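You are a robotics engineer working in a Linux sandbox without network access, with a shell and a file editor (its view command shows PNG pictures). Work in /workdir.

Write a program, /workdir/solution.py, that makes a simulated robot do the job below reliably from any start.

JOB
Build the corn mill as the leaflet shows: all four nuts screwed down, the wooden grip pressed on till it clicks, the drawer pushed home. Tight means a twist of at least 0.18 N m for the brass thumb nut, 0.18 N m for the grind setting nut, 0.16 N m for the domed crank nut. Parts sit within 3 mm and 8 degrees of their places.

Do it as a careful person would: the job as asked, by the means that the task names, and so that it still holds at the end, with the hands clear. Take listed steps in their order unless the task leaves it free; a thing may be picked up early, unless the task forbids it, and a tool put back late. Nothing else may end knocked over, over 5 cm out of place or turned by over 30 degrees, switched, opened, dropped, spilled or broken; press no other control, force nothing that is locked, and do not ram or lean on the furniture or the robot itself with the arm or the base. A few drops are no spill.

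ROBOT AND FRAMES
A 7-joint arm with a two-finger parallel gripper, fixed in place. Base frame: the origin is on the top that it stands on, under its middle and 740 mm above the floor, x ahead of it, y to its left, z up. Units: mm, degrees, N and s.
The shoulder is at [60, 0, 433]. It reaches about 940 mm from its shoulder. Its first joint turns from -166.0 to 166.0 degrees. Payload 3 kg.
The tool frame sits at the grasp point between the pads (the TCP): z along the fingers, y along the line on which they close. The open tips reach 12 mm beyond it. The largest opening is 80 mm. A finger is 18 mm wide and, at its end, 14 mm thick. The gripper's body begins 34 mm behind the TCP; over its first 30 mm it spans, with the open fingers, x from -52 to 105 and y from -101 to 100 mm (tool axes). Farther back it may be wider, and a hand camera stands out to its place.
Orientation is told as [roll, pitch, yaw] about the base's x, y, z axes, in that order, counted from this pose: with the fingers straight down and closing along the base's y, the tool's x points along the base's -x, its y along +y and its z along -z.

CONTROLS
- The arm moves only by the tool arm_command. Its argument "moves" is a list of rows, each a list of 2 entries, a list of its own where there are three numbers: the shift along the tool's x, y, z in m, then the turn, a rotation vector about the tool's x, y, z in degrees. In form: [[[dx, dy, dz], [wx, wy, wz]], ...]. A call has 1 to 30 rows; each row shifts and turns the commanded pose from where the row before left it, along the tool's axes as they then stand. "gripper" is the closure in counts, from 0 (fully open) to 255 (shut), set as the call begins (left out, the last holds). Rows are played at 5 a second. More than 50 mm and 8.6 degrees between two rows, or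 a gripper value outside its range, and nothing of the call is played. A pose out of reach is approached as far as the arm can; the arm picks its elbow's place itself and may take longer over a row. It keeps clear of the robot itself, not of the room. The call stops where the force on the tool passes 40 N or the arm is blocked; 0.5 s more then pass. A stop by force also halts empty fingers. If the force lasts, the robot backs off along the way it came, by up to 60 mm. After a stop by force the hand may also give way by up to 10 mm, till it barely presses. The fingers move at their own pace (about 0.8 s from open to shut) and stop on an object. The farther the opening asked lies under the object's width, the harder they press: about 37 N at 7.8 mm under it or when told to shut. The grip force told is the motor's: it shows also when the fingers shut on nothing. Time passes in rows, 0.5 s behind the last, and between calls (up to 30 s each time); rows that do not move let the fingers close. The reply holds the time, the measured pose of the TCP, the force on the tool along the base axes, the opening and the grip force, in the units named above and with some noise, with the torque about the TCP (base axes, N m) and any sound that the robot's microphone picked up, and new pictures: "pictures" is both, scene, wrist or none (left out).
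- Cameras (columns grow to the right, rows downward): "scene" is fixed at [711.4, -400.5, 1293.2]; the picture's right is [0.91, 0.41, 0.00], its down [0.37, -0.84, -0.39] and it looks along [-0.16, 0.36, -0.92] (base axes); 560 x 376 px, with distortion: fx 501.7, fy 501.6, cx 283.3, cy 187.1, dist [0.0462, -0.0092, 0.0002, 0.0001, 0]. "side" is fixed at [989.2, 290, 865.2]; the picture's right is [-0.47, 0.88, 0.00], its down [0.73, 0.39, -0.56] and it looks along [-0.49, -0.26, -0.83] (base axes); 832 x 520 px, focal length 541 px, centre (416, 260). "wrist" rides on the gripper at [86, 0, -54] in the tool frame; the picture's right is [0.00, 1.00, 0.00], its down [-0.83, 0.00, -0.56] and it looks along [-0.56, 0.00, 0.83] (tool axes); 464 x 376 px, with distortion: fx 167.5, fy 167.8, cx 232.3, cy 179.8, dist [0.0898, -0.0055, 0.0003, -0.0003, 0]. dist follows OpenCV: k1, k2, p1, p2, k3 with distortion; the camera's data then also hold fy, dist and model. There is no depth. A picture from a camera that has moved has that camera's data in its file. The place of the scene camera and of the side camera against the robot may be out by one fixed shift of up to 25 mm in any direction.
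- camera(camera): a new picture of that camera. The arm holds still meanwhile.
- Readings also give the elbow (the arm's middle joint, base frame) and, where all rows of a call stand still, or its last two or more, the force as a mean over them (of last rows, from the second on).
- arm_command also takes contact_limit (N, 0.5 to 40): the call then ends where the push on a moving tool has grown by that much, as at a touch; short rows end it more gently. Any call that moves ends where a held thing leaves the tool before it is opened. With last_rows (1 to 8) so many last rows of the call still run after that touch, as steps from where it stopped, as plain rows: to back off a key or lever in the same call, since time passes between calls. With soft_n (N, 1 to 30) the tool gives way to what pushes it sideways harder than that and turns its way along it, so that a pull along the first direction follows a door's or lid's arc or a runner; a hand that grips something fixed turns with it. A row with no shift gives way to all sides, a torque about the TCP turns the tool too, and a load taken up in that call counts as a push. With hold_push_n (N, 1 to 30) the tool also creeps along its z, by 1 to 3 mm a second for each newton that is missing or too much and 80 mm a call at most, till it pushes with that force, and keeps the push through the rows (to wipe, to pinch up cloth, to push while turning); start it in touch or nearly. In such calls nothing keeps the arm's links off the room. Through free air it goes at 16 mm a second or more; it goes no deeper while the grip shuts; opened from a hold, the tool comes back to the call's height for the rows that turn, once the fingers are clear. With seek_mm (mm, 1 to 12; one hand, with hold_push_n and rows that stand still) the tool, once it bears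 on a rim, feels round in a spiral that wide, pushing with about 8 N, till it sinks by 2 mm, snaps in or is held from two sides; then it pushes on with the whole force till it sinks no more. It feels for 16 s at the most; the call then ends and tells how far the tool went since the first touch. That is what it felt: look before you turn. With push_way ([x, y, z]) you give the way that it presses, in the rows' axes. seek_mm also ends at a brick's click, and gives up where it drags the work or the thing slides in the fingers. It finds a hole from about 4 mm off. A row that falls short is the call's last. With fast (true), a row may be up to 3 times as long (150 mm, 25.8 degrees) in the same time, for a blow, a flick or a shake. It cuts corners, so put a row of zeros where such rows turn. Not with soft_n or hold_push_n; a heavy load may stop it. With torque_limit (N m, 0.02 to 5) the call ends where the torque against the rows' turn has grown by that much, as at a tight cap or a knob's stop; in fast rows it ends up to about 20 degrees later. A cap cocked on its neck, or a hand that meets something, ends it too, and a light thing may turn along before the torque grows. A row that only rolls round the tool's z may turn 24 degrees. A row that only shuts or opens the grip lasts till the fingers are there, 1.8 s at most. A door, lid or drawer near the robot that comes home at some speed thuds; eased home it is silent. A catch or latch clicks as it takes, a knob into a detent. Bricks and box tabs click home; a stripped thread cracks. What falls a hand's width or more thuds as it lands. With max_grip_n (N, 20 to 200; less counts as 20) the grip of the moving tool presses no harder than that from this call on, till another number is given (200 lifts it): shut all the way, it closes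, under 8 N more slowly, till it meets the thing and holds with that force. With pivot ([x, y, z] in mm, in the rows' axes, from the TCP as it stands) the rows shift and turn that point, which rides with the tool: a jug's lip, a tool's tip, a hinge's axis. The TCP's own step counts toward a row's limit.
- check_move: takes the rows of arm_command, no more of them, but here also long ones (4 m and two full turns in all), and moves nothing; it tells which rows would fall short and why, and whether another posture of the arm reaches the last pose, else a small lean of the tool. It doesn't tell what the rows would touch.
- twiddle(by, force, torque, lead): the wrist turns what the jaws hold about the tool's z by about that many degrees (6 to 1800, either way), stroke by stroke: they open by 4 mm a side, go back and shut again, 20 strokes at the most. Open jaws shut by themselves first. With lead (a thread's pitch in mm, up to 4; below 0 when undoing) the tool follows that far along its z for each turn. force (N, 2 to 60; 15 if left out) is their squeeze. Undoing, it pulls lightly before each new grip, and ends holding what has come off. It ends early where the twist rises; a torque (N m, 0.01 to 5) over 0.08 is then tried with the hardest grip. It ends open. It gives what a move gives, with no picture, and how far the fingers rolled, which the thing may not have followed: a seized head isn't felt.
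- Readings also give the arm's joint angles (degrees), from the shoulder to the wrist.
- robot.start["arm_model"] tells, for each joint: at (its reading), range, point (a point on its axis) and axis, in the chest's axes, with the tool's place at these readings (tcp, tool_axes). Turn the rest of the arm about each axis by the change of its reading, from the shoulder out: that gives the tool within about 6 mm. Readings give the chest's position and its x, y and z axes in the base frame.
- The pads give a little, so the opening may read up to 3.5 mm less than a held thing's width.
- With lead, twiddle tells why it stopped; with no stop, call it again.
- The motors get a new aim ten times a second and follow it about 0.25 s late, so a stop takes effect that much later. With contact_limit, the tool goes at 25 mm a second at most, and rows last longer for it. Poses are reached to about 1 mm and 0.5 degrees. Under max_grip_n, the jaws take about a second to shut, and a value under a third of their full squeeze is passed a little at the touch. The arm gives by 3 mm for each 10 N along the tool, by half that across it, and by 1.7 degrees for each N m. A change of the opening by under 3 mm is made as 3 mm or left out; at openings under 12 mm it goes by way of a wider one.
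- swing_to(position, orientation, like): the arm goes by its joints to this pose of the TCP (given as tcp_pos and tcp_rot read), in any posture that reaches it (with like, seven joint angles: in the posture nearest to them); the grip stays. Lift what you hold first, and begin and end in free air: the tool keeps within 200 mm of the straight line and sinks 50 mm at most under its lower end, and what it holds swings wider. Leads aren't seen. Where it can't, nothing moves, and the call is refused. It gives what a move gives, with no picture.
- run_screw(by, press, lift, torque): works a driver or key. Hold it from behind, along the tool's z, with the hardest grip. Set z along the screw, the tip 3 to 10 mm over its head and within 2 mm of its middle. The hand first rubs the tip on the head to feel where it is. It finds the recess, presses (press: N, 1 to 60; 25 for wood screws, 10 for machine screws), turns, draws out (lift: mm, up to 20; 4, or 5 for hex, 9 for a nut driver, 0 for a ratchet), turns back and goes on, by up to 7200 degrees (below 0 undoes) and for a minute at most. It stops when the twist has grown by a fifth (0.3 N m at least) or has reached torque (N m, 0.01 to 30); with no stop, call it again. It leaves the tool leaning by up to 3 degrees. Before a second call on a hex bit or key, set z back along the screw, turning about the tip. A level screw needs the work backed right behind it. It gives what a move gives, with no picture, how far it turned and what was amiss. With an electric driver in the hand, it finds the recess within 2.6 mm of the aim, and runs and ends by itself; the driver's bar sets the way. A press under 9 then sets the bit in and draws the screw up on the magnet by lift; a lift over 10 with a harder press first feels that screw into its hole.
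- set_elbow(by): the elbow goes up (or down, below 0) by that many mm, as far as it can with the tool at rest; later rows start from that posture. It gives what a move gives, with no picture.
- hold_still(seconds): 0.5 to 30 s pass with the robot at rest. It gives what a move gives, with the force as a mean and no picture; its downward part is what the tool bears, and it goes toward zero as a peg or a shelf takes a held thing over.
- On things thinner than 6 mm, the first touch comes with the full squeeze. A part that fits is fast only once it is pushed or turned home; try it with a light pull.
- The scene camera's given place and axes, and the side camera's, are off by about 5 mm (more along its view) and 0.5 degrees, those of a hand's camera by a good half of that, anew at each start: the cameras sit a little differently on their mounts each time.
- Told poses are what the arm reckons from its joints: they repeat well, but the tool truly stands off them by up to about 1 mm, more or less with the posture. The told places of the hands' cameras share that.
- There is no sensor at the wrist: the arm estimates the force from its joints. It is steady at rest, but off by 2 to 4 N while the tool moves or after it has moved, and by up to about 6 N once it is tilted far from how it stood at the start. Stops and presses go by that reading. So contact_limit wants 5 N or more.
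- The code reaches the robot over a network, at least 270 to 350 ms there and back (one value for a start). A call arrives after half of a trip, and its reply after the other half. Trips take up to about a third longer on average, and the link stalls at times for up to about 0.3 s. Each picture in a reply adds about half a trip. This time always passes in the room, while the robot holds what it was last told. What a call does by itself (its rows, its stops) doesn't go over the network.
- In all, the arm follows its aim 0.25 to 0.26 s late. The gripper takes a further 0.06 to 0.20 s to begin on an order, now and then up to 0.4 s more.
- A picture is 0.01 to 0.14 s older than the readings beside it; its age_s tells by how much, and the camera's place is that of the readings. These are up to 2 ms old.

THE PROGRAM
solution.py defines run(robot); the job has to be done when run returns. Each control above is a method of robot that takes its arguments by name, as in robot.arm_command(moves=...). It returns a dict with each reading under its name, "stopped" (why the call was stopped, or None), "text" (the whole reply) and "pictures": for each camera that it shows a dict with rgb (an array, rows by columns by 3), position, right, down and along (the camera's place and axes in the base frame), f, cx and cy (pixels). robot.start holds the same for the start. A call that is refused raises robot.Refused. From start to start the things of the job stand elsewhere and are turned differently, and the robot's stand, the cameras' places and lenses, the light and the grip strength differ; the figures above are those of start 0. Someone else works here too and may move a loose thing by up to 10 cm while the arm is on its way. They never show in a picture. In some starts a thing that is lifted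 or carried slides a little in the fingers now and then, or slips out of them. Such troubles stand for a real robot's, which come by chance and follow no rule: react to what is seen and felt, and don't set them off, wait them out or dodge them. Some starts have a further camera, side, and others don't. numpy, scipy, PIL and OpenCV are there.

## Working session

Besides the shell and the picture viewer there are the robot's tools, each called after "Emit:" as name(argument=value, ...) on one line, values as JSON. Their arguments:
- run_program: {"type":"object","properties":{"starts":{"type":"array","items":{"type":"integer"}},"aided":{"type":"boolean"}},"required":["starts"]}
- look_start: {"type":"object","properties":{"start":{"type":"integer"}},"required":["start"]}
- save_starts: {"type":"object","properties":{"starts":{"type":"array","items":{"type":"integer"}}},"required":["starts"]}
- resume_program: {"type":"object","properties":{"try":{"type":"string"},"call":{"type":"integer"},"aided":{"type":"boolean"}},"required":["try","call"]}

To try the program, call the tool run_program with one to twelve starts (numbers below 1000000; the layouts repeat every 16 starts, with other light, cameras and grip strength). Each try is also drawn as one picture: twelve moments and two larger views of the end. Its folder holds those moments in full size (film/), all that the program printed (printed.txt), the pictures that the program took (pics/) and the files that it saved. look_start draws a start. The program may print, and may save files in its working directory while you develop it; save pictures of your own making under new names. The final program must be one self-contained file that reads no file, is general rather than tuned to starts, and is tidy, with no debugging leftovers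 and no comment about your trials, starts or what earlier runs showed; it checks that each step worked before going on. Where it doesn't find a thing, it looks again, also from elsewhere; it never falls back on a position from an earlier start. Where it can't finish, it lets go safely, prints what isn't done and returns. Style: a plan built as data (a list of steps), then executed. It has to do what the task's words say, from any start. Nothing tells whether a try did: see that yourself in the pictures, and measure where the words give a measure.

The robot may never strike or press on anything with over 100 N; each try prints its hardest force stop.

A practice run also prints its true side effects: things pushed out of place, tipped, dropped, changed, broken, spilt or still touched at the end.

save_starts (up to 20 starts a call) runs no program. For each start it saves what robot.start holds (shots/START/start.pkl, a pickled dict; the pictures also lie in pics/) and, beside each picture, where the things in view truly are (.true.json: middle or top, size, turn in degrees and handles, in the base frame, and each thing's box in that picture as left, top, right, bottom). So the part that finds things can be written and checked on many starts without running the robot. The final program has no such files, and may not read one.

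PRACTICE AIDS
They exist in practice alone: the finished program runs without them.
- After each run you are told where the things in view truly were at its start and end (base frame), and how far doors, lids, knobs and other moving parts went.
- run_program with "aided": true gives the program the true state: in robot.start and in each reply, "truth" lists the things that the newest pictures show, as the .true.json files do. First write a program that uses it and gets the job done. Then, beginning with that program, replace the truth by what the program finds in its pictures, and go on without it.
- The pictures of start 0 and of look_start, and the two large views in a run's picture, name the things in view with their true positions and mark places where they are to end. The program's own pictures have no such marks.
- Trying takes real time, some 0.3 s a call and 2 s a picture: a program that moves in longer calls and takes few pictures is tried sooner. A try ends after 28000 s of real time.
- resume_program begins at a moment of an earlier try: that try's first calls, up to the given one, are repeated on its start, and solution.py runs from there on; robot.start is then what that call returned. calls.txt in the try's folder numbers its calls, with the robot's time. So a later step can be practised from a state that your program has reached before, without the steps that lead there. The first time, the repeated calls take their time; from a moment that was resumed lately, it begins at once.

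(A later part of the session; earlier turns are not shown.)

```bash
cd /workdir && cat src/c_shapes.py src/d_fit.py
```

```text
# ---------------------------------------------------------------- the kit

BOARD, STUD_X, CRANK_LENGTH = 8.0, 83.1, 104.5


def body_shape():
    """Origin on the table under the spindle; the drawer's opening faces -y."""
    shape = Shape(3.0)
    shape.prism(rectangle(-98.3, 98.3, -65.9, 65.9), 74.5, 80)
    shape.prism(rectangle(-99.8, 99.8, -84.8, 75.1), 0, 10.5)
    shape.prism(rectangle(-80.7, 80.7, -62, 62), 10.5, 74.5)
    slot = [(-45.4, -62, 11), (-45.4, -62, 57.6), (45.4, -62, 57.6), (45.4, -62, 11)]
    for a, b in zip(slot, slot[1:]):
        shape.line(a, b)
    shape.spacing = 1.5
    shape.lathe([(39.3, 80), (39.3, 91.5)]).loop(regular(6, 32.0, 30), 91.5)
    for x in (-STUD_X, STUD_X):
        shape.lathe([(12.9, 80), (10, 87), (10, 103.6)], (x, 0)).lathe([(2.5, 103.6), (2.5, 125)], (x, 0), (-1,))
    shape.lathe([(4.9, 82), (4.9, 167)], rims=(-1,)).prism(regular(4, 5.0, 45), 167, 176.5)
    return shape.lathe([(2.9, 176.5), (2.9, 191.5)], rims=(-1,))


def drawer_shape():
    """Origin under the middle of the front panel's inner face; the box runs along +y."""
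    shape = Shape(2.5).prism(rectangle(-43.6, 43.6, 0, 116), 0, 43).loop(rectangle(-38.9, 38.9, 0, 110.5), 43)
    return shape.prism(rectangle(-49, 49, -8, 0), 0, 44.5)


def hopper_shape():
    shape = Shape(2.0).lathe([(22, 5.5), (45.8, 28.4), (45.8, 41.8)], rims=(1, 2)).circle(43.4, 41.8)
    for side in (-1, 1):
        shape.prism(rectangle(side * 31, side * 96, -11.9, 11.9), 0, 4.5).circle(3.6, 4.5, (side * STUD_X, 0))
    return shape


def crank_shape():
    """Origin under the square hole; the arm runs along +x."""
    shape = Shape(1.5).lathe([(12.7, 0), (12.7, 11.5)]).loop(regular(4, 5.1, 45), 11.5)
    shape.prism(rectangle(11, CRANK_LENGTH - 8, -6.9, 6.9), 1.2, 9.6)
    end = (CRANK_LENGTH, 0)
    return shape.lathe([(11, 1), (11, 9.6)], end).lathe([(4, 9.6), (4, 27)], end, (-1,))


def leaflet_shape():
    """Origin under the middle of the lower edge; the sheet leans back towards +y."""
    shape = Shape(6.0).solid([(x, y, z) for x in (-210, 210) for y, z in ((0, 0), (0, 4), (150, 264), (195, 0))])
    for side in (-210, 210):
        shape.line((side, 0, 4), (side, 150, 264))
    return shape.line((-210, 0, 4), (210, 0, 4)).line((-200, 50, 90.7), (200, 50, 90.7))


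def spots(radius, z):
    return [(*corner, z) for corner in regular(8, radius, 10)]


@dataclass(frozen=True, eq=False)
class Kind:
    """What a part looks like. The tint is log red/green, log blue/green and log green/white, at the probes."""
    name: str
    shape: Shape
    probes: list
    tint: tuple
    tint_spread: tuple = (0.06, 0.07, 0.3)
    period: float = 0.0  # the turn after which it looks the same; 0 for a round part
    rests: tuple = (BOARD, 0.0)  # the heights at which it may stand


BODY = Kind("body", body_shape(), [(x, y, 80) for x in (-60, -45, 45, 60) for y in (-50, -25, 25, 50)],
            (-0.1, -0.02, -1.05), (0.07, 0.07, 0.45), 360, (0.0,))
LEAFLET = Kind("leaflet", leaflet_shape(), [(x, y, 4 + 1.73 * y) for x in range(-200, 201, 25) for y in (5, 12)],
               (0, 0, -0.15), (0.07, 0.07, 0.35), 360, (0.0,))
DRAWER = Kind("drawer", drawer_shape(), [(x, y, 30) for x in (-30, 0, 30) for y in (15, 45, 75, 100)],
              (0.26, -0.37, -0.9), (0.08, 0.12, 0.35), 360)
SPRING = Kind("spring", Shape(1.5).lathe([(8.1, 0), (8.1, 15)]), spots(5, 8), (0.01, 0, -0.65))
RING = Kind("ring burr", Shape(2.0).prism(regular(6, 30.1, 30), 0, 23).circle(19.3, 23), spots(23, 20),
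            (0, 0.01, -0.8), period=60)
CONE = Kind("cone burr", Shape(1.5).lathe([(16.6, 0), (9.1, 23), (9.1, 54)]).circle(5.3, 54),
            spots(7, 12) + spots(6, 35), (0.03, -0.01, -0.8))
HOPPER = Kind("hopper", hopper_shape(), spots(36, 28) + [(x, 0, 4) for x in (-70, -60, 60, 70)],
              (1.05, -0.09, -1.45), (0.3, 0.15, 0.5), 180, (14.0, BOARD, 0.0))
THUMB_NUT = Kind("thumb nut", Shape(1.5).lathe([(12.1, 0), (12.1, 16.2)]).circle(3.1, 16.2), spots(8, 12),
                 (0.21, -0.8, -0.8), (0.12, 0.25, 0.9))
GRIND_NUT = Kind("grind nut", Shape(1.5).lathe([(20.2, 0), (20.2, 15.2)]).circle(5, 15.2), spots(13, 12),
                 (0.02, 0.04, -1.4), (0.07, 0.08, 0.4))
CRANK = Kind("crank", crank_shape(), [(x, 0, 7) for x in range(15, 100, 10)],
             (-0.05, 0, -0.9), (0.07, 0.07, 0.4), 360, (18.0, BOARD, 0.0))
DOMED_NUT = Kind("domed nut", Shape(1.5).lathe([(11.9, 0), (11.7, 11)], rims=(0,)).ball(11.4, 11.2), spots(6, 12),
                 (0.03, -0.02, -0.55))
GRIP = Kind("wooden grip", Shape(1.5).lathe([(8.7, 0), (8.5, 8), (13.2, 19)], rims=(0,)).ball(14.2, 24.5),
            spots(7, 24), (0.24, -0.37, -0.5), (0.06, 0.11, 0.35))


# ---------------------------------------------------------------- fitting outlines to pictures

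def fit(views, shape, place, slack, reaches=(4, 3, 2, 2, 1.5, 1.5), others=(), mount=None):
    """Pulls the shape's outline onto the pictures' edges.

    slack gives, for the shape's three shifts and three turns, how far each may be off (0 holds it).
    With a mount, the hand camera's seat is fitted too. Returns the place, the share of the outline
    that lies on edges, and the mount."""
    slack = np.r_[slack, np.zeros(6) if mount is None else (4, 4, 4, 0.6, 0.6, 0.6)]
    free = np.flatnonzero(slack)
    nudges = [twist(np.eye(6)[index % 6] * 1e-3) for index in free]
    start, moved, support = (place, mount), np.zeros(12), 0.0
    for reach in reaches:
        slopes, offsets, clarity = [], [], []
        for view in views:
            if mount is not None:
                view.correct(mount)
            _, points, pixels, normals = view.outline(shape, place, others)
            if len(points) < 8:
                continue
            seen = inverse(view.camera) @ place
            shifted = [seen @ nudge if index < 6 else inverse(nudge) @ seen for index, nudge in zip(free, nudges)]
            slopes.append(np.array([((view.pixels(apply(matrix, points)) - pixels) * normals).sum(axis=1) * 1e3
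                                    for matrix in shifted]).T)
            offset, clear = view.find_edges(pixels, normals, reach)
            offsets.append(offset)
            clarity.append(clear)
        if not slopes:
            return place, 0.0, mount
        slopes, offsets, clarity = np.vstack(slopes), np.hstack(offsets), np.hstack(clarity)
        step, stiffness = np.zeros(len(free)), 1.0 / slack[free] ** 2
        for _ in range(5):
            weight = clarity / (1 + ((offsets - slopes @ step) / (0.35 * reach)) ** 2) ** 2
            step = np.linalg.solve(slopes.T @ (slopes * weight[:, None]) + np.diag(stiffness),
                                   slopes.T @ (weight * offsets) - stiffness * moved[free])
        moved[free] += step
        place = start[0] @ twist(moved[:6])
        mount = None if mount is None else start[1] @ twist(moved[6:])
        support = float(np.mean(clarity * (np.abs(offsets - slopes @ step) < 0.8)))
    return place, support, mount
```

```bash
cd /workdir && cat src/d_gfind.py src/e_arm.py; cat dev/mk.sh dev/dbg.py
```

```text
# ---------------------------------------------------------------- searching pictures for a part

def likeness(kind, tint):
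    return 1 / (1 + (((tint - kind.tint) / kind.tint_spread) ** 2).sum(axis=-1) / 6) ** 2


def colour_match(views, kind, place):
    tints = []
    for view in views:
        pixels = view.project(apply(place, kind.probes))[None]
        seen = view.inside(pixels) & (view.sample(pixels, view.clear) > 0.9)
        if seen.mean() > 0.5:
            tints.append(np.median(view.sample(pixels, view.tint)[seen], axis=0))
    return float(likeness(kind, np.median(tints, axis=0))) if tints else 0.0


def upright_slack(kind, shift):
    return shift, shift, 0, 0, 0, 4 if kind.period else 0


class Search:
    """Looks for upright parts in a square of the table, in all the given views at once."""

    def __init__(self, views, middle, half, cell=2.0, others=()):
        self.views, self.cell, self.others, self.layers = [view.mask(others) for view in views], cell, others, {}
        self.steps = cell * np.arange(fft.next_fast_len(int(2 * half / cell)))
        self.corner = np.array(middle[:2], float) - self.steps[-1] / 2

    def layer(self, height):
        """The views laid onto a level plane: the edges' doubled angles (as a spectrum), and the tints."""
        if height not in self.layers:
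            x, y = np.meshgrid(self.corner[0] + self.steps, self.corner[1] + self.steps)
            grid = np.dstack([x, y, 0 * x + height])
            edges, tints, weights = 0j * x, 0 * grid, 0 * x + 1e-9
            for view in self.views:
                local = apply(inverse(view.camera), grid)
                pixels = view.pixels(local)
                fineness = np.minimum(view.focal[0] / np.maximum(local[..., 2], 1), 1.0)
                steepness = np.clip((view.camera[2, 3] - height) / np.linalg.norm(local, axis=2), 0, 1)
                seen = view.inside(pixels) & (local[..., 2] > 30) & (view.sample(pixels, view.clear) > 0.9)
                weight = seen * (fineness * steepness) ** 2
                flat = view.sample(pixels, np.log(view.image + 25))
                slope = cv2.Sobel(flat, -1, 1, 0) + 1j * cv2.Sobel(flat, -1, 0, 1)
                edges += weight * (slope ** 2).sum(axis=2) / ((np.abs(slope) ** 2).sum(axis=2) + 0.36)
                tints += weight[..., None] * view.sample(pixels, view.tint)
                weights += weight
            self.layers[height] = fft.fft2(np.complex64(edges / (weights + 0.03))), tints / weights[..., None]
        return self.layers[height]

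    def pattern(self, places, values):
        image = np.zeros((len(self.steps),) * 2, np.complex64)
        cells = places / self.cell
        np.add.at(image, (np.round(cells.imag).astype(int), np.round(cells.real).astype(int)), values)
        return np.conj(fft.fft2(image))

    def guesses(self, kind, floor, count):
        """The places where the part's outline from above and its colour match best."""
        eye = np.array([0.0, 0.0, 2000.0])
        points, tangents = kind.shape.edges(eye)
        keep = (np.abs(tangents[:, 2]) < 0.5) & ~kind.shape.hides(points, eye)
        places, normals = points[keep, :2] @ (1, 1j), tangents[keep, :2] @ (1j, -1)
        levels = 8 * np.round((points[keep, 2] + floor) / 8)
        probes = np.array(kind.probes, float)
        colours = fft.fft2(np.float32(likeness(kind, self.layer(8 * np.round((probes[:, 2].mean() + floor) / 8))[1])))
        yaws = np.arange(0, kind.period or 1, np.degrees(2.5 * self.cell / np.abs(places).max()))
        scores = []
        for turn in np.exp(1j * np.radians(yaws)):
            spectrum = colours * self.pattern(probes[:, :2] @ (1, 1j) * turn, 0.4 / len(probes))
            for level in np.unique(levels):
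                mine = levels == level
                spectrum += self.layer(level)[0] * self.pattern(places[mine] * turn,
                                                                (normals[mine] * turn) ** 2 / len(places))
            scores.append(cv2.GaussianBlur(fft.ifft2(spectrum).real, (0, 0), 0.7))
        scores, apart = np.array(scores), int(12 / self.cell)
        for _ in range(count):
            index, row, column = np.unravel_index(scores.argmax(), scores.shape)
            yield pose(*self.corner + self.steps[[column, row]], floor, yaws[index])
            alike = np.abs(wrap(yaws - yaws[index], kind.period or 360)) < 40
            scores[alike, max(row - apart, 0):row + apart + 1, max(column - apart, 0):column + apart + 1] = -1

    def find(self, kind, floor=None, count=12):
        """(merit, place) pairs, the best first."""
        found = []
        for place in self.guesses(kind, kind.rests[0] if floor is None else floor, count):
            seeing = [view for view in self.views if colour_match([view], kind, place) > 0]
            views = sorted(seeing, key=lambda view: np.linalg.norm(view.camera[:3, 3] - place[:3, 3]))[:4]
            if views:
                scale = max(1.0, views[0].focal[0] / np.linalg.norm(views[0].camera[:3, 3] - place[:3, 3]))
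                place, support, _ = fit(views, kind.shape, place, upright_slack(kind, 6),
                                        np.array([4, 3, 2, 1.5]) * scale, self.others)
                found.append((support * (0.3 + 0.7 * colour_match(views, kind, place)), place))
        return sorted(found, key=lambda pair: -pair[0])


# ---------------------------------------------------------------- the arm

SHOULDER = np.array([60.0, 0.0])


def hand(point, yaw, pitch=0.0, roll=0.0):
    """The tool's pose with the fingers down. At yaw 0 they close along y and the camera looks towards +x."""
    return pose(*point, yaw, pitch, roll) @ DOWN


def raised(matrix, height):
    return pose(z=height) @ matrix


def bearing(point):
    return np.degrees(np.arctan2(point[1] - SHOULDER[1], point[0] - SHOULDER[0]))


def to_polar(tool):
    """Distance and bearing from the shoulder, height, the wrist's turn, and the tilt as a rotation vector."""
    azimuth = bearing(tool[:3, 3])
    turn = Rotation.from_matrix((pose(yaw=-azimuth) @ tool @ DOWN)[:3, :3])
    _, _, z, w = turn.as_quat()
    spin = wrap(np.degrees(2 * np.arctan2(z, w)) - 45) + 45
    tilt = (turn * Rotation.from_euler("z", -spin, degrees=True)).as_rotvec(degrees=True)
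    return np.array([np.linalg.norm(tool[:2, 3] - SHOULDER), azimuth, tool[2, 3], spin, tilt[0], tilt[1]])


def from_polar(polar):
    distance, azimuth, height, spin, tilt_x, tilt_y = polar
    return pose(*SHOULDER, 0, azimuth) @ twist([distance, 0, height, tilt_x, tilt_y, 0]) @ pose(yaw=spin) @ DOWN


def line_path(start, end, step=30.0, turn=7.0):
    """Poses along the straight line, one for each row."""
    rotation = untwist(inverse(start) @ end)[3:]
    shift = end[:3, 3] - start[:3, 3]
    count = int(np.ceil(max(np.linalg.norm(shift) / step, np.linalg.norm(rotation) / turn, 1e-6)))
    return [pose(*shift * share) @ start @ twist(np.r_[0, 0, 0, rotation * share])
            for share in np.arange(1, count + 1) / count]


def arc_path(start, end, step=42.0, turn=7.5):
    """Poses on a way round the robot's foot, with the wrist turning the way that its joint allows."""
    a, b = to_polar(start), to_polar(end)
    change = b - a
    length = np.linalg.norm([change[0], np.radians(change[1]) * max(a[0], b[0]), change[2]])
    angle = np.linalg.norm([change[1] + change[3], *change[4:]]) + 0.3 * abs(change[1])
    count = int(np.ceil(max(length / step, angle / turn, 1e-6)))
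    return [from_polar(a + change * share) for share in np.arange(1, count + 1) / count]


def rows_of(start, path):
    steps = [untwist(inverse(a) @ b) for a, b in zip([start, *path], path)]
    return [[(step[:3] / 1000).tolist(), step[3:].tolist()] for step in steps]


class Arm:
    """Keeps track of the commanded pose (aim) and the measured one (tool)."""

    def __init__(self, robot):
        self.robot = robot
        self.read(robot.start)
        self.aim = self.tool

    def read(self, reply):
        self.reply = reply
        roll, pitch, yaw = reply["tcp_rot"]
        self.tool = hand(reply["tcp_pos"], yaw, pitch, roll)
        self.opening = reply["gripper_width"]
        self.force = np.array(reply["wrist_force"], float)

    def call(self, control, **arguments):
        """Runs a control that moves the arm in its own way."""
        self.read(getattr(self.robot, control)(**arguments))
        self.aim = self.tool
        return self.reply

    def follow(self, path, **options):
        """Plays the poses as rows; tells whether the arm got through them."""
        for first in range(0, len(path), 30):
            piece = path[first:first + 30]
            self.read(self.robot.arm_command(moves=rows_of(self.aim, piece), **options))
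            self.aim = piece[-1]
            if self.reply["stopped"] or "out of reach" in self.reply["text"]:
                self.aim = self.tool
                return False
        if "hold_push_n" in options or "soft_n" in options:
            self.aim = self.tool
        return True

    def line(self, end, step=30.0, turn=7.0, rest=0, **options):
        return self.follow(line_path(self.aim, end, step, turn) + [end] * rest, **options)

    def settle(self, target, within=0.25, tries=4):
        """Nudges the aim till the tool stands at the target, sideways."""
        for _ in range(tries):
            miss = target[:3, 3] - self.tool[:3, 3]
            if np.linalg.norm(miss[:2]) < within and abs(miss[2]) < 1:
                return
            self.line(pose(*miss * 0.8) @ self.aim, rest=1)

    def jaws(self, opening, **options):
        self.follow([self.aim], gripper=int(round(255 * (1 - opening / 80))), **options)
        return self.opening
cd /workdir; cat src/a_core.py src/b_hand.py src/c_shapes.py src/d_fit.py src/e_arm.py dev/dbg.py dev/exp.py dev/p1.py > solution.py; python3 -c "exec(open('/workdir/solution.py').read())"; date

# ---- dev only
import pickle as _pk
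import builtins as _bi
_LOG=[]
def print(*a):
    _LOG.append(' '.join(map(str,a)))
    if str(a[0]).startswith('!'): _bi.print(*a)
class Spy:
    def __init__(s,robot):
        s.r=robot; s.start=robot.start; s.Refused=robot.Refused; s.log=[]; s.n=0; s.tag=''; s.truth={}; s.last=robot.start; s.note(robot.start)
    def note(s,rep):
        s.lasttruth=rep.get('truth') or getattr(s,'lasttruth',[])
        for t in rep.get('truth') or []: s.truth[t['name']]=t
    def __getattr__(s,name):
        def f(**k):
            rep=getattr(s.r,name)(**k); s.n+=1; s.note(rep)
            opts={a:b for a,b in k.items() if a!='moves'}
            if 'tcp_pos' in rep:
                s.last=rep
                print(f"#{s.n} {name[:3]}{len(k.get('moves',[]))} {opts or ''} t{rep['time_s']:.0f} p{rep['tcp_pos']} r{rep['tcp_rot']} F{rep['wrist_force']} M{rep['moment']} w{rep['gripper_width']} g{rep['grasp_force']} j7 {rep['joint angles'][6]:.0f}".replace(', ',','))
            else: print(f"#{s.n} {name} {opts or ''}")
            known=('time_s','tcp_pos','tcp_rot','wrist_force','moment','gripper_width','grasp_force','joint','elbow','chest','stops so','taken','mean force')
            for l in rep['text'].split('\n'):
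                if not l.startswith(known): print('     >',l[:260])
            s.log.append((s.tag,rep)); return rep
        return f
    def save(s): _pk.dump(s.log,open('log.pkl','wb')); open('log.txt','w').write('\n'.join(_LOG)+'\n')
def show(T): return f"{T[:3,3].round(2).tolist()} yaw {heading(T):.2f} lean {lean(T):.2f}"
TRUE={'body':('corn mill body',(0,5),0),'drawer':('meal drawer',(0,-44.5),8),'spring':('burr spring',(0,0),8),'ring burr':('ring burr',(0,0),8),'cone burr':('cone burr',(0,0),8),'hopper':('mill hopper',(0,0),14),'thumb nut':('brass thumb nut',(0,0),8),'grind nut':('grind setting nut',(0,0),8),'crank':('mill crank',(-51.3,0),18),'domed nut':('domed crank nut',(0,0),8),'grip':('wooden crank grip',(0,0),8)}
def true_place(t,name):
    n,off,z=TRUE[name]; return pose(*t['centre'][:2],t['foot_top_z'][0],t['yaw'])@pose(*off)
```

```bash
cd /workdir && cat dev/off.py dev/util.py dev/t4.py dev/exp.py dev/tagm.py; cat dev/a.txt; ls runs/007_start4 runs/010_start0; ls shots/0 shots/0/pics
```

```text
import sys,glob,time; sys.path.insert(0,'/workdir/dev')
from util import *
import util
for f in sorted(glob.glob('/workdir/src/[a-e]_*.py')): exec(open(f).read(),util.__dict__)
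from util import *
TRUE={'body':('corn mill body',(0,5),0),'drawer':('meal drawer',(0,-44.5),8),'spring':('burr spring',(0,0),8),'ring burr':('ring burr',(0,0),8),'cone burr':('cone burr',(0,0),8),'hopper':('mill hopper',(0,0),14),'thumb nut':('brass thumb nut',(0,0),8),'grind nut':('grind setting nut',(0,0),8),'crank':('mill crank',(-51.3,0),18),'domed nut':('domed crank nut',(0,0),8),'grip':('wooden crank grip',(0,0),8)}
def truths(s):
    T={}
    for f in glob.glob(f'/workdir/shots/{s}/pics/*.true.json'):
        for t in json.load(open(f))['things']: T[(t['name'],tuple(t['centre']))]=t
    return {n:[pose(*t['centre'][:2],t['foot_top_z'][0],t['yaw'])@pose(*off) for t in T.values() if t['name']==nn] for n,(nn,off,z) in TRUE.items()}
def survey(s):
    L=pickle.load(open(f'/workdir/runs/010_start{s}/log.pkl','rb')); out=[]
    for t,r in L[1:]:
        if 'tcp_pos' in r: last=r
        if r.get('pictures'): v=View(r['pictures']['wrist'],toolpose(last),last['gripper_width']); v.tag=t; out.append(v)
    return out
KINDS={'body':BODY,'drawer':DRAWER,'spring':SPRING,'ring burr':RING,'cone burr':CONE,'hopper':HOPPER,'thumb nut':THUMB_NUT,'grind nut':GRIND_NUT,'crank':CRANK,'domed nut':DOMED_NUT,'grip':GRIP}
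STARTS=[0,1,2,3,5,7,9,10,11,12,14,15]
import cv2,numpy as np,json,pickle
def load(path):
    d=json.load(open(path[:-4]+'.json')); d['rgb']=cv2.imread(path)[...,::-1].copy()
    for k in ('position','right','down','along'): d[k]=np.array(d[k],float)
    return d
def proj(pic,P):
    Q=(P-pic['position'])@np.array([pic['right'],pic['down'],pic['along']]).T
    x,y=Q[...,0]/Q[...,2],Q[...,1]/Q[...,2]
    k1,k2,p1,p2,k3=pic.get('dist',[0]*5); r2=x*x+y*y; g=1+r2*(k1+r2*(k2+r2*k3))
    return np.stack([pic['f']*(x*g+2*p1*x*y+p2*(r2+2*x*x))+pic['cx'],pic.get('fy',pic['f'])*(y*g+p1*(r2+2*y*y)+2*p2*x*y)+pic['cy']],-1)
def frame(x,y,yaw,z=0):
    c,s=np.cos(np.radians(yaw)),np.sin(np.radians(yaw)); T=np.eye(4); T[:2,:2]=[[c,-s],[s,c]]; T[:3,3]=x,y,z; return T
def rect(pic,T,ax,val,ur,vr,sc=4,gamma=.6,grid=10,pj=None):
    """plane ax=val in frame T; u,v the remaining axes; v up"""
    u=np.arange(ur[0],ur[1],1/sc); v=np.arange(vr[1],vr[0],-1/sc); U,V=np.meshgrid(u,v)
    c=[U,V]; c.insert(ax,U*0+val); P=np.stack(c,-1)@T[:3,:3].T+T[:3,3]
    uv=(proj(pic,P) if pj is None else pj(P.reshape(-1,3)).reshape(*U.shape,2)).astype(np.float32)
    im=cv2.remap(pic['rgb'][...,::-1],uv[...,0],uv[...,1],cv2.INTER_CUBIC)
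    im=(255*(im/255.)**gamma).astype(np.uint8).copy()
    for a in range(int(np.ceil(ur[0]/grid))*grid,int(ur[1]),grid):
        X=int(round((a-ur[0])*sc)); cv2.putText(im,str(a),(X-10,12),0,.35,(0,255,255),1)
        for b in range(int(np.ceil(vr[0]/grid))*grid,int(vr[1])+1,grid):
            Y=int(round((vr[1]-b)*sc)); cv2.circle(im,(X,Y),1,(255,255,0),-1)
    for b in range(int(np.ceil(vr[0]/grid))*grid,int(vr[1]),grid):
        cv2.putText(im,str(b),(1,int(round((vr[1]-b)*sc))+4),0,.35,(0,255,255),1)
    return im
def stack(ims,ax=1):
    n=max(i.shape[1-ax] for i in ims)
    ims=[np.pad(i,((0,n-i.shape[0]),(0,4),(0,0)) if ax else ((0,4),(0,n-i.shape[1]),(0,0))) for i in ims]
    return np.concatenate(ims,ax)
exec(open('/workdir/src/a_core.py').read()); exec(open('/workdir/src/b_hand.py').read())
def toolpose(rep): 
    r,p,y=rep['tcp_rot']; return pose(*rep['tcp_pos'],y,p,r)@DOWN
def logviews(run,tags=None,upto=999):
    L=pickle.load(open(f'/workdir/runs/{run}/log.pkl','rb')); out=[]; last=None
    for i,e in enumerate(L[:upto]):
        t,r=e[:2]
        if 'tcp_pos' in r: last=r
        if r.get('pictures') and 'wrist' in r['pictures'] and (tags is None or t in tags):
            v=View(r['pictures']['wrist'],toolpose(last),last['gripper_width']); v.i=i; v.tag=t; out.append(v)
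    return out
def overlay(v,items,box=None,sc=4,gamma=.7,pad=12):
    pts=[v.outline(s,T,*o)[2] if len(s.points) else np.zeros((0,2)) for s,T,*o in items]; al=np.vstack(pts)
    if box is None:
        if not len(al): return np.zeros((20,20,3),np.uint8)
        box=[max(0,int(al[:,0].min())-pad),max(0,int(al[:,1].min())-pad),int(al[:,0].max())+pad,int(al[:,1].max())+pad]
    x0,y0,x1,y1=box
    c=cv2.resize(v.rgb[y0:y1,x0:x1,::-1],None,fx=sc,fy=sc,interpolation=cv2.INTER_CUBIC)
    c=(255*(c/255.)**gamma).astype(np.uint8).copy()
    for p in al: cv2.circle(c,(int((p[0]-x0+.5)*sc*16-8),int((p[1]-y0+.5)*sc*16-8)),14,(255,0,255),-1,cv2.LINE_AA,4)
    return c
def bundle(views,build,params,free,T,mount,reaches,fitT=(0,1,2,5),fitM=range(6),intool=False,verbose=True):
    """joint fit of dims, place, mount. T in world (or tool)"""
    params=dict(params); fitT=list(fitT); fitM=list(fitM)
    for reach in reaches:
        sh=build(params); shs=[build({**params,k:params[k]+1e-3}) for k in free]
        J=[];r=[];W=[]
        for v in views:
            v.correct(mount); Tw=v.tool@T if intool else T
            idx,pts,pix,nrm=v.outline(sh,Tw)
            if not len(idx): continue
            off,w=v.find_edges(pix,nrm,reach); eye=apply(inverse(Tw),v.camera[:3,3]); cols=[]
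            M=inverse(v.camera)@Tw
            for s in shs:
                e=s.edges(eye)[0]
                cols.append(((v.pixels(apply(M,e[idx]))-pix)*nrm).sum(1)/1e-3 if len(e)==len(sh.edges(eye)[0]) else 0*off)
            for k in fitT: cols.append(((v.pixels(apply(M@twist(np.eye(6)[k]*1e-3),pts))-pix)*nrm).sum(1)/1e-3)
            for k in fitM: cols.append(((v.pixels(apply(twist(-np.eye(6)[k]*1e-3)@M,pts))-pix)*nrm).sum(1)/1e-3)
            J.append(np.array(cols).T); r.append(off); W.append(w)
        J,r,W=np.vstack(J),np.hstack(r),np.hstack(W); d=np.zeros(J.shape[1])
        for it in range(5):
            w=W/(1+((r-J@d)/(0.25*reach))**2)**2
            H=J.T@(J*w[:,None])+np.eye(len(d))*0.3; d=np.linalg.solve(H,J.T@(w*r))
        for k,x in zip(free,d): params[k]+=x
        a=np.zeros(6); a[fitT]=d[len(free):len(free)+len(fitT)]; T=T@twist(a)
        a=np.zeros(6); a[fitM]=d[len(free)+len(fitT):]; mount=mount@twist(a)
    sd=np.sqrt(np.diag(np.linalg.inv(H)))*0.4
    if verbose:
        print('n',len(r),'rms',np.sqrt((w*r*r).sum()/w.sum()).round(3),'inl',((abs(r)<.7)*W).mean().round(2),'T',T[:3,3].round(2),round(heading(T),2),'lean',lean(T).round(2),'mount',untwist(mount).round(2))
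        print(' '.join(f'{k}={params[k]:.2f}({s:.2f})' for k,s in zip(free,sd)))
    for v in views: v.correct(mount)
    return params,T,mount
from off import *
cal=pickle.load(open('cal010.pkl','rb'))
LF={0:(580,-315,180),1:(567,-315,-178),2:(88,-655,133),3:(103,-660,135),5:(549,-349,180),7:(631,-376,-178),9:(556,-363,174),10:(130,-685,137),11:(633,-379,-172),12:(112,-713,127),14:(559,-334,-176),15:(547,-421,179)}
if sys.argv[1]=='0':
  for s in STARTS:
    V=survey(s); B,m=cal[s]; t=time.time()
    for v in V: v.correct(m)
    S=Search(V,B[:3,3],480,5.0,[(BODY.shape,B)]); L=pose(*LF[s][:2],0,LF[s][2])@pose(0,-95)
    print(s,[(round(q,2),untwist(inverse(L)@c)[[0,1,5]].round().tolist()) for q,c in S.find(LEAFLET,count=8)[:3]],f'{time.time()-t:.0f}s',flush=True)
else:
  for s in range(16):
    st=pickle.load(open(f'/workdir/shots/{s}/start.pkl','rb')); B=truths(s)['body'][0]; o=f'B{s} '; t=time.time()
    for cam in ('scene','side'):
        v=View(st['pictures'][cam]); C=Search([v],(350,-150),750,5.0).find(BODY,count=6)
        good=lambda c: np.linalg.norm(c[:2,3]-B[:2,3])<45 and abs(wrap(heading(c)-heading(B),180))<10
        o+=f"| {cam} {max([q for q,c in C if good(c)]+[0]):.2f}/{max([q for q,c in C if not good(c)]+[0]):.2f} "
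    print(o,f'{time.time()-t:.0f}s',flush=True)
class X:
    def __init__(s,robot,mount=None,body=None):
        s.r=Spy(robot); s.a=Arm(s.r); s.mount=np.eye(4) if mount is None else twist(np.array(mount)); s.body=None if body is None else pose(body[0],body[1],0,body[2])
    def snap(s,tag=''):
        s.r.tag=tag; p=s.r.camera(camera='wrist')['pictures']['wrist']
        return View(p,s.a.tool,s.a.opening).correct(s.mount)
    def travel(s,T,h=250,rest=1):
        a=s.a; up=raised(a.aim,max(0,h-a.aim[2,3])); over=raised(T,max(0,h-T[2,3]))
        ok=a.follow(line_path(a.aim,up,35)+arc_path(up,over)+line_path(over,T,30)+[T]*rest)
        if not ok: raise RuntimeError('travel')
    def tr(s,name): return true_place(s.r.truth[TRUE[name][0]],name)
    def calibrate(s):
        B=s.tr('body'); V=[]; az=bearing(B[:3,3])
        for k in (-100,-10,80,170):
            s.travel(hand(B[:3,3]+[0,0,225],az+k),h=225 if V else 300,rest=2); V.append(s.snap('cal'))
        s.body,q,s.mount=fit(V,SHAPES['body'],B,(5,5,0,0,0,3),(8,8,6,6,4,4,3,2,2,1.5,1.5),mount=np.eye(4))
        print('CAL',untwist(s.mount).round(3).tolist(),[*s.body[:2,3].round(2).tolist(),round(heading(s.body),2)],q)
    def locate(s,name,P,yaw,h=250,z=95):
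        s.travel(hand([*P[:2,3],z],yaw),h,rest=2); v=s.snap(name)
        P,q,_=fit([v],SHAPES[name],P,(5,5,0,0,0,3 if name in('ring burr','crank','hopper','drawer') else 0))
        print('LOC',name,show(P),q); return P
    def grasp(s,name,P,G,opening,force=200):
        a=s.a; a.line(raised(G,30),gripper=int(255*(1-opening/80))); a.line(G,8,rest=1,contact_limit=10); a.settle(G)
        a.jaws(0,max_grip_n=force); a.follow([a.aim]*2)
        s.held=inverse(a.tool)@P; print('HELD',name,show(s.held@DOWN)); s.held[1,3]=0
        s.inhand(name)
    def inhand(s,name):
        v=s.snap('held '+name); H,q,_=fit([v],SHAPES[name],v.tool@s.held,(3,3,3,5,5,3 if name in('ring burr','crank','hopper','drawer') else 0),(3,2,2,1.5,1.5))
        print('INHAND',name,untwist(inverse(v.tool@s.held)@H).round(2),round(q,2)); return v
    def truth(s,*names):
        s.r.camera(camera='scene')
        for t in s.r.lasttruth:
            if any(n in t['name'] for n in names): print('TRUTH',t)
import sys; sys.path.insert(0,'/workdir/dev')
from util import *
# tagm.py run cols scale x0,y0,x1,y1 tagprefix...
run,cols,sc,box=sys.argv[1],int(sys.argv[2]),float(sys.argv[3]),list(map(int,sys.argv[4].split(',')))
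V=[v for v in logviews(run) if any(v.tag.startswith(t) or str(v.i+1)==t for t in sys.argv[5:])]
ims=[]
for v in V:
    c=cv2.resize(v.rgb[box[1]:box[3],box[0]:box[2],::-1][::-1,::-1],None,fx=sc,fy=sc,interpolation=cv2.INTER_CUBIC); c=(255*(c/255.)**.75).astype(np.uint8).copy()
    cv2.putText(c,f'{v.i+1} {v.tag}',(4,14),0,.5,(255,255,0),1); ims.append(c)
cv2.imwrite('/workdir/dev/t.png',stack([stack(ims[i:i+cols]) for i in range(0,len(ims),cols)],0))
0 [(0.71, [0.0, -2.0, -0.0]), (0.56, [-11.0, -1.0, -0.0]), (0.53, [-25.0, -1.0, -0.0])] 1s
1 [(0.53, [29.0, -1.0, 0.0]), (0.51, [-47.0, -1.0, 0.0]), (0.48, [3.0, -3.0, 1.0])] 1s
2 [(0.73, [2.0, -1.0, -0.0]), (0.61, [-23.0, -1.0, -0.0]), (0.57, [-47.0, -1.0, -0.0])] 1s
3 [(0.61, [0.0, -1.0, -0.0]), (0.55, [26.0, -1.0, -0.0]), (0.5, [-19.0, -1.0, -0.0])] 1s
5 [(0.65, [-3.0, -1.0, -0.0]), (0.52, [-59.0, -1.0, -0.0]), (0.52, [5.0, -1.0, -0.0])] 1s
7 [(0.52, [-2.0, -3.0, -1.0]), (0.45, [17.0, -4.0, -1.0]), (0.42, [-14.0, -3.0, -1.0])] 1s
9 [(0.6, [-1.0, 1.0, -1.0]), (0.54, [-12.0, 1.0, -1.0]), (0.46, [18.0, 1.0, -1.0])] 1s
10 [(0.64, [-15.0, 5.0, -179.0]), (0.6, [7.0, 5.0, -179.0]), (0.54, [-2.0, -4.0, -1.0])] 1s
11 [(0.55, [-0.0, -1.0, -0.0]), (0.49, [19.0, -1.0, -0.0]), (0.48, [-58.0, -1.0, -0.0])] 1s
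12 [(0.7, [1.0, -1.0, 0.0]), (0.53, [22.0, -1.0, 0.0]), (0.53, [-13.0, -1.0, -2.0])] 1s
14 [(0.61, [-1.0, -1.0, -1.0]), (0.54, [-6.0, -1.0, -0.0]), (0.54, [21.0, -1.0, -0.0])] 1s
15 [(0.54, [-77.0, -0.0, -0.0]), (0.54, [5.0, -1.0, -0.0]), (0.52, [41.0, -1.0, -0.0])] 1s
runs/007_start4:
calls.txt
film
film.png
log.pkl
pics
printed.txt
solution.py

runs/010_start0:
calls.txt
film
film.png
log.pkl
pics
printed.txt
solution.py
shots/0:
pics
start.pkl

shots/0/pics:
000_scene.json
000_scene.png
000_scene.true.json
000_side.json
000_side.png
000_side.true.json
000_wrist.json
000_wrist.png
000_wrist.true.json
```

View /workdir/start0/pics/000_side.png

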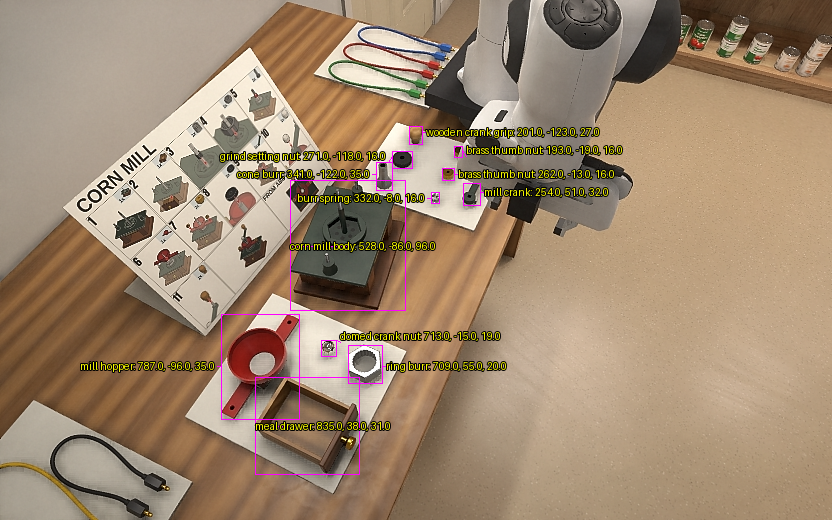

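View /workdir/start0/pics/000_scene.png

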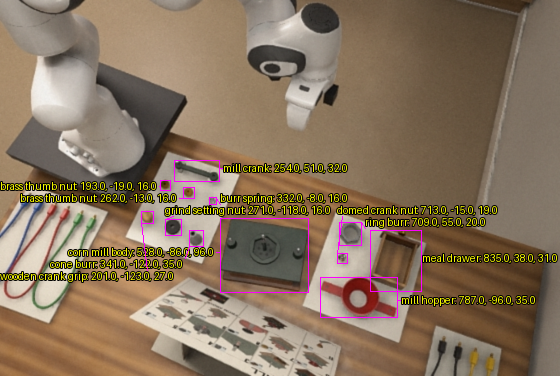

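```bash
cd /workdir/dev && python3 tagm.py 010_start0 3 1.3 0,0,464,376 first far cal near && cat ../shots/0/pics/000_side.true.json | head -c 3500; echo; cat ../runs/010_start0/printed.txt | head -60; cat ../runs/010_start0/calls.txt | head
```

```text
{"time_s": 0.0, "things": [{"name": "corn mill body", "centre": [528.0, -86.0, 96.0], "size": [200.0, 160.0, 192.0], "yaw": -165.0, "tilt": 0, "foot_top_z": [0.0, 193.0], "box": [290, 180, 405, 310]}, {"name": "meal drawer", "centre": [835.0, 38.0, 31.0], "size": [100.0, 144.0, 46.0], "yaw": -177.0, "tilt": 0, "foot_top_z": [8.0, 54.0], "box": [255, 377, 359, 474]}, {"name": "burr spring", "centre": [332.0, -8.0, 16.0], "size": [18.0, 18.0, 16.0], "yaw": -176.0, "tilt": 0, "foot_top_z": [8.0, 24.0], "box": [431, 192, 439, 203]}, {"name": "ring burr", "centre": [709.0, 55.0, 20.0], "size": [52.0, 60.0, 24.0], "yaw": -177.0, "tilt": 0, "foot_top_z": [8.0, 32.0], "box": [348, 345, 382, 383]}, {"name": "cone burr", "centre": [341.0, -122.0, 35.0], "size": [35.0, 33.0, 54.0], "yaw": -176.0, "tilt": 0, "foot_top_z": [8.0, 62.0], "box": [376, 162, 392, 190]}, {"name": "mill hopper", "centre": [787.0, -96.0, 35.0], "size": [192.0, 92.0, 42.0], "yaw": -177.0, "tilt": 0, "foot_top_z": [14.0, 56.0], "box": [221, 314, 299, 419]}, {"name": "mill crank", "centre": [254.0, 51.0, 32.0], "size": [129.0, 26.0, 28.0], "yaw": -176.0, "tilt": 0, "foot_top_z": [18.0, 46.0], "box": [463, 183, 480, 205]}, {"name": "brass thumb nut", "centre": [262.0, -13.0, 16.0], "size": [26.0, 26.0, 16.0], "yaw": -176.0, "tilt": 0, "foot_top_z": [8.0, 24.0], "box": [442, 168, 454, 180]}, {"name": "brass thumb nut", "centre": [193.0, -19.0, 16.0], "size": [26.0, 26.0, 16.0], "yaw": -176.0, "tilt": 0, "foot_top_z": [8.0, 24.0], "box": [454, 146, 462, 157]}, {"name":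 "grind setting nut", "centre": [271.0, -118.0, 16.0], "size": [42.0, 42.0, 15.0], "yaw": -176.0, "tilt": 0, "foot_top_z": [8.0, 23.0], "box": [392, 151, 412, 168]}, {"name": "domed crank nut", "centre": [713.0, -15.0, 19.0], "size": [24.0, 24.0, 22.0], "yaw": -177.0, "tilt": 0, "foot_top_z": [8.0, 31.0], "box": [321, 340, 336, 356]}, {"name": "wooden crank grip", "centre": [201.0, -123.0, 27.0], "size": [28.0, 28.0, 38.0], "yaw": -176.0, "tilt": 0, "foot_top_z": [8.0, 47.0], "box": [409, 126, 422, 144]}]}
#1 arm1  t1 p[517.1,213.3,319.7] r[0.0,0.0,0.0] F[0.5,0.2,-0.5] M[-0.1,0.07,-0.04] w80.0 g0.2 j7 25
#2 arm9 {'gripper': 0} t4 p[529.0,-90.8,319.8] r[0.1,-0.1,15.2] F[-0.1,0.9,-0.9] M[-0.06,0.02,-0.02] w80.0 g0.1 j7 -26
#3 camera {'camera': 'wrist'}
#4 arm6 {'gripper': 0} t6 p[655.7,15.5,224.7] r[0.1,0.0,15.1] F[-1.5,0.1,0.0] M[0.02,-0.28,0.13] w80.0 g0.0 j7 -18
#5 camera {'camera': 'wrist'}
#6 arm14 {'gripper': 0} t11 p[529.3,-91.3,225.1] r[-0.1,-0.2,-75.1] F[0.2,0.6,0.1] M[-0.1,-0.03,0.07] w80.0 g0.1 j7 56
#7 camera {'camera': 'wrist'}
#8 arm13 {'gripper': 0} t15 p[529.5,-91.0,225.2] r[-0.1,-0.1,15.1] F[0.2,1.9,0.1] M[-0.29,0.01,0.11] w80.0 g0.1 j7 -30
#9 camera {'camera': 'wrist'}
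#10 arm13 {'gripper': 0} t19 p[529.3,-90.8,224.9] r[-0.1,0.0,105.1] F[-1.3,1.2,-0.8] M[-0.07,-0.14,-0.04] w80.0 g0.1 j7 -118
#11 camera {'camera': 'wrist'}
#12 arm13 {'gripper': 0} t23 p[529.1,-91.5,225.1] r[-0.1,0.2,-165.0] F[-1.0,1.3,-0.1] M[-0.23,-0.13,-0.01] w80.0 g0.1 j7 -206
#13 camera {'camera': 'wrist'}
#14 arm5 {'gripper': 0} t25 p[366.1,-61.9,225.1] r[0.0,0.3,-165.0] F[0.2,1.6,-0.4] M[-0.19,-0.05,-0.11] w80.0 g0.0 j7 -208
#15 camera {'camera': 'wrist'}
1 0.9 s arm_command
2 3.8 s arm_command
3 4.2 s camera
4 6.5 s arm_command
5 6.8 s camera
6 10.6 s arm_command
7 11.0 s camera
8 14.6 s arm_command
9 15.0 s camera
10 18.6 s arm_command
```

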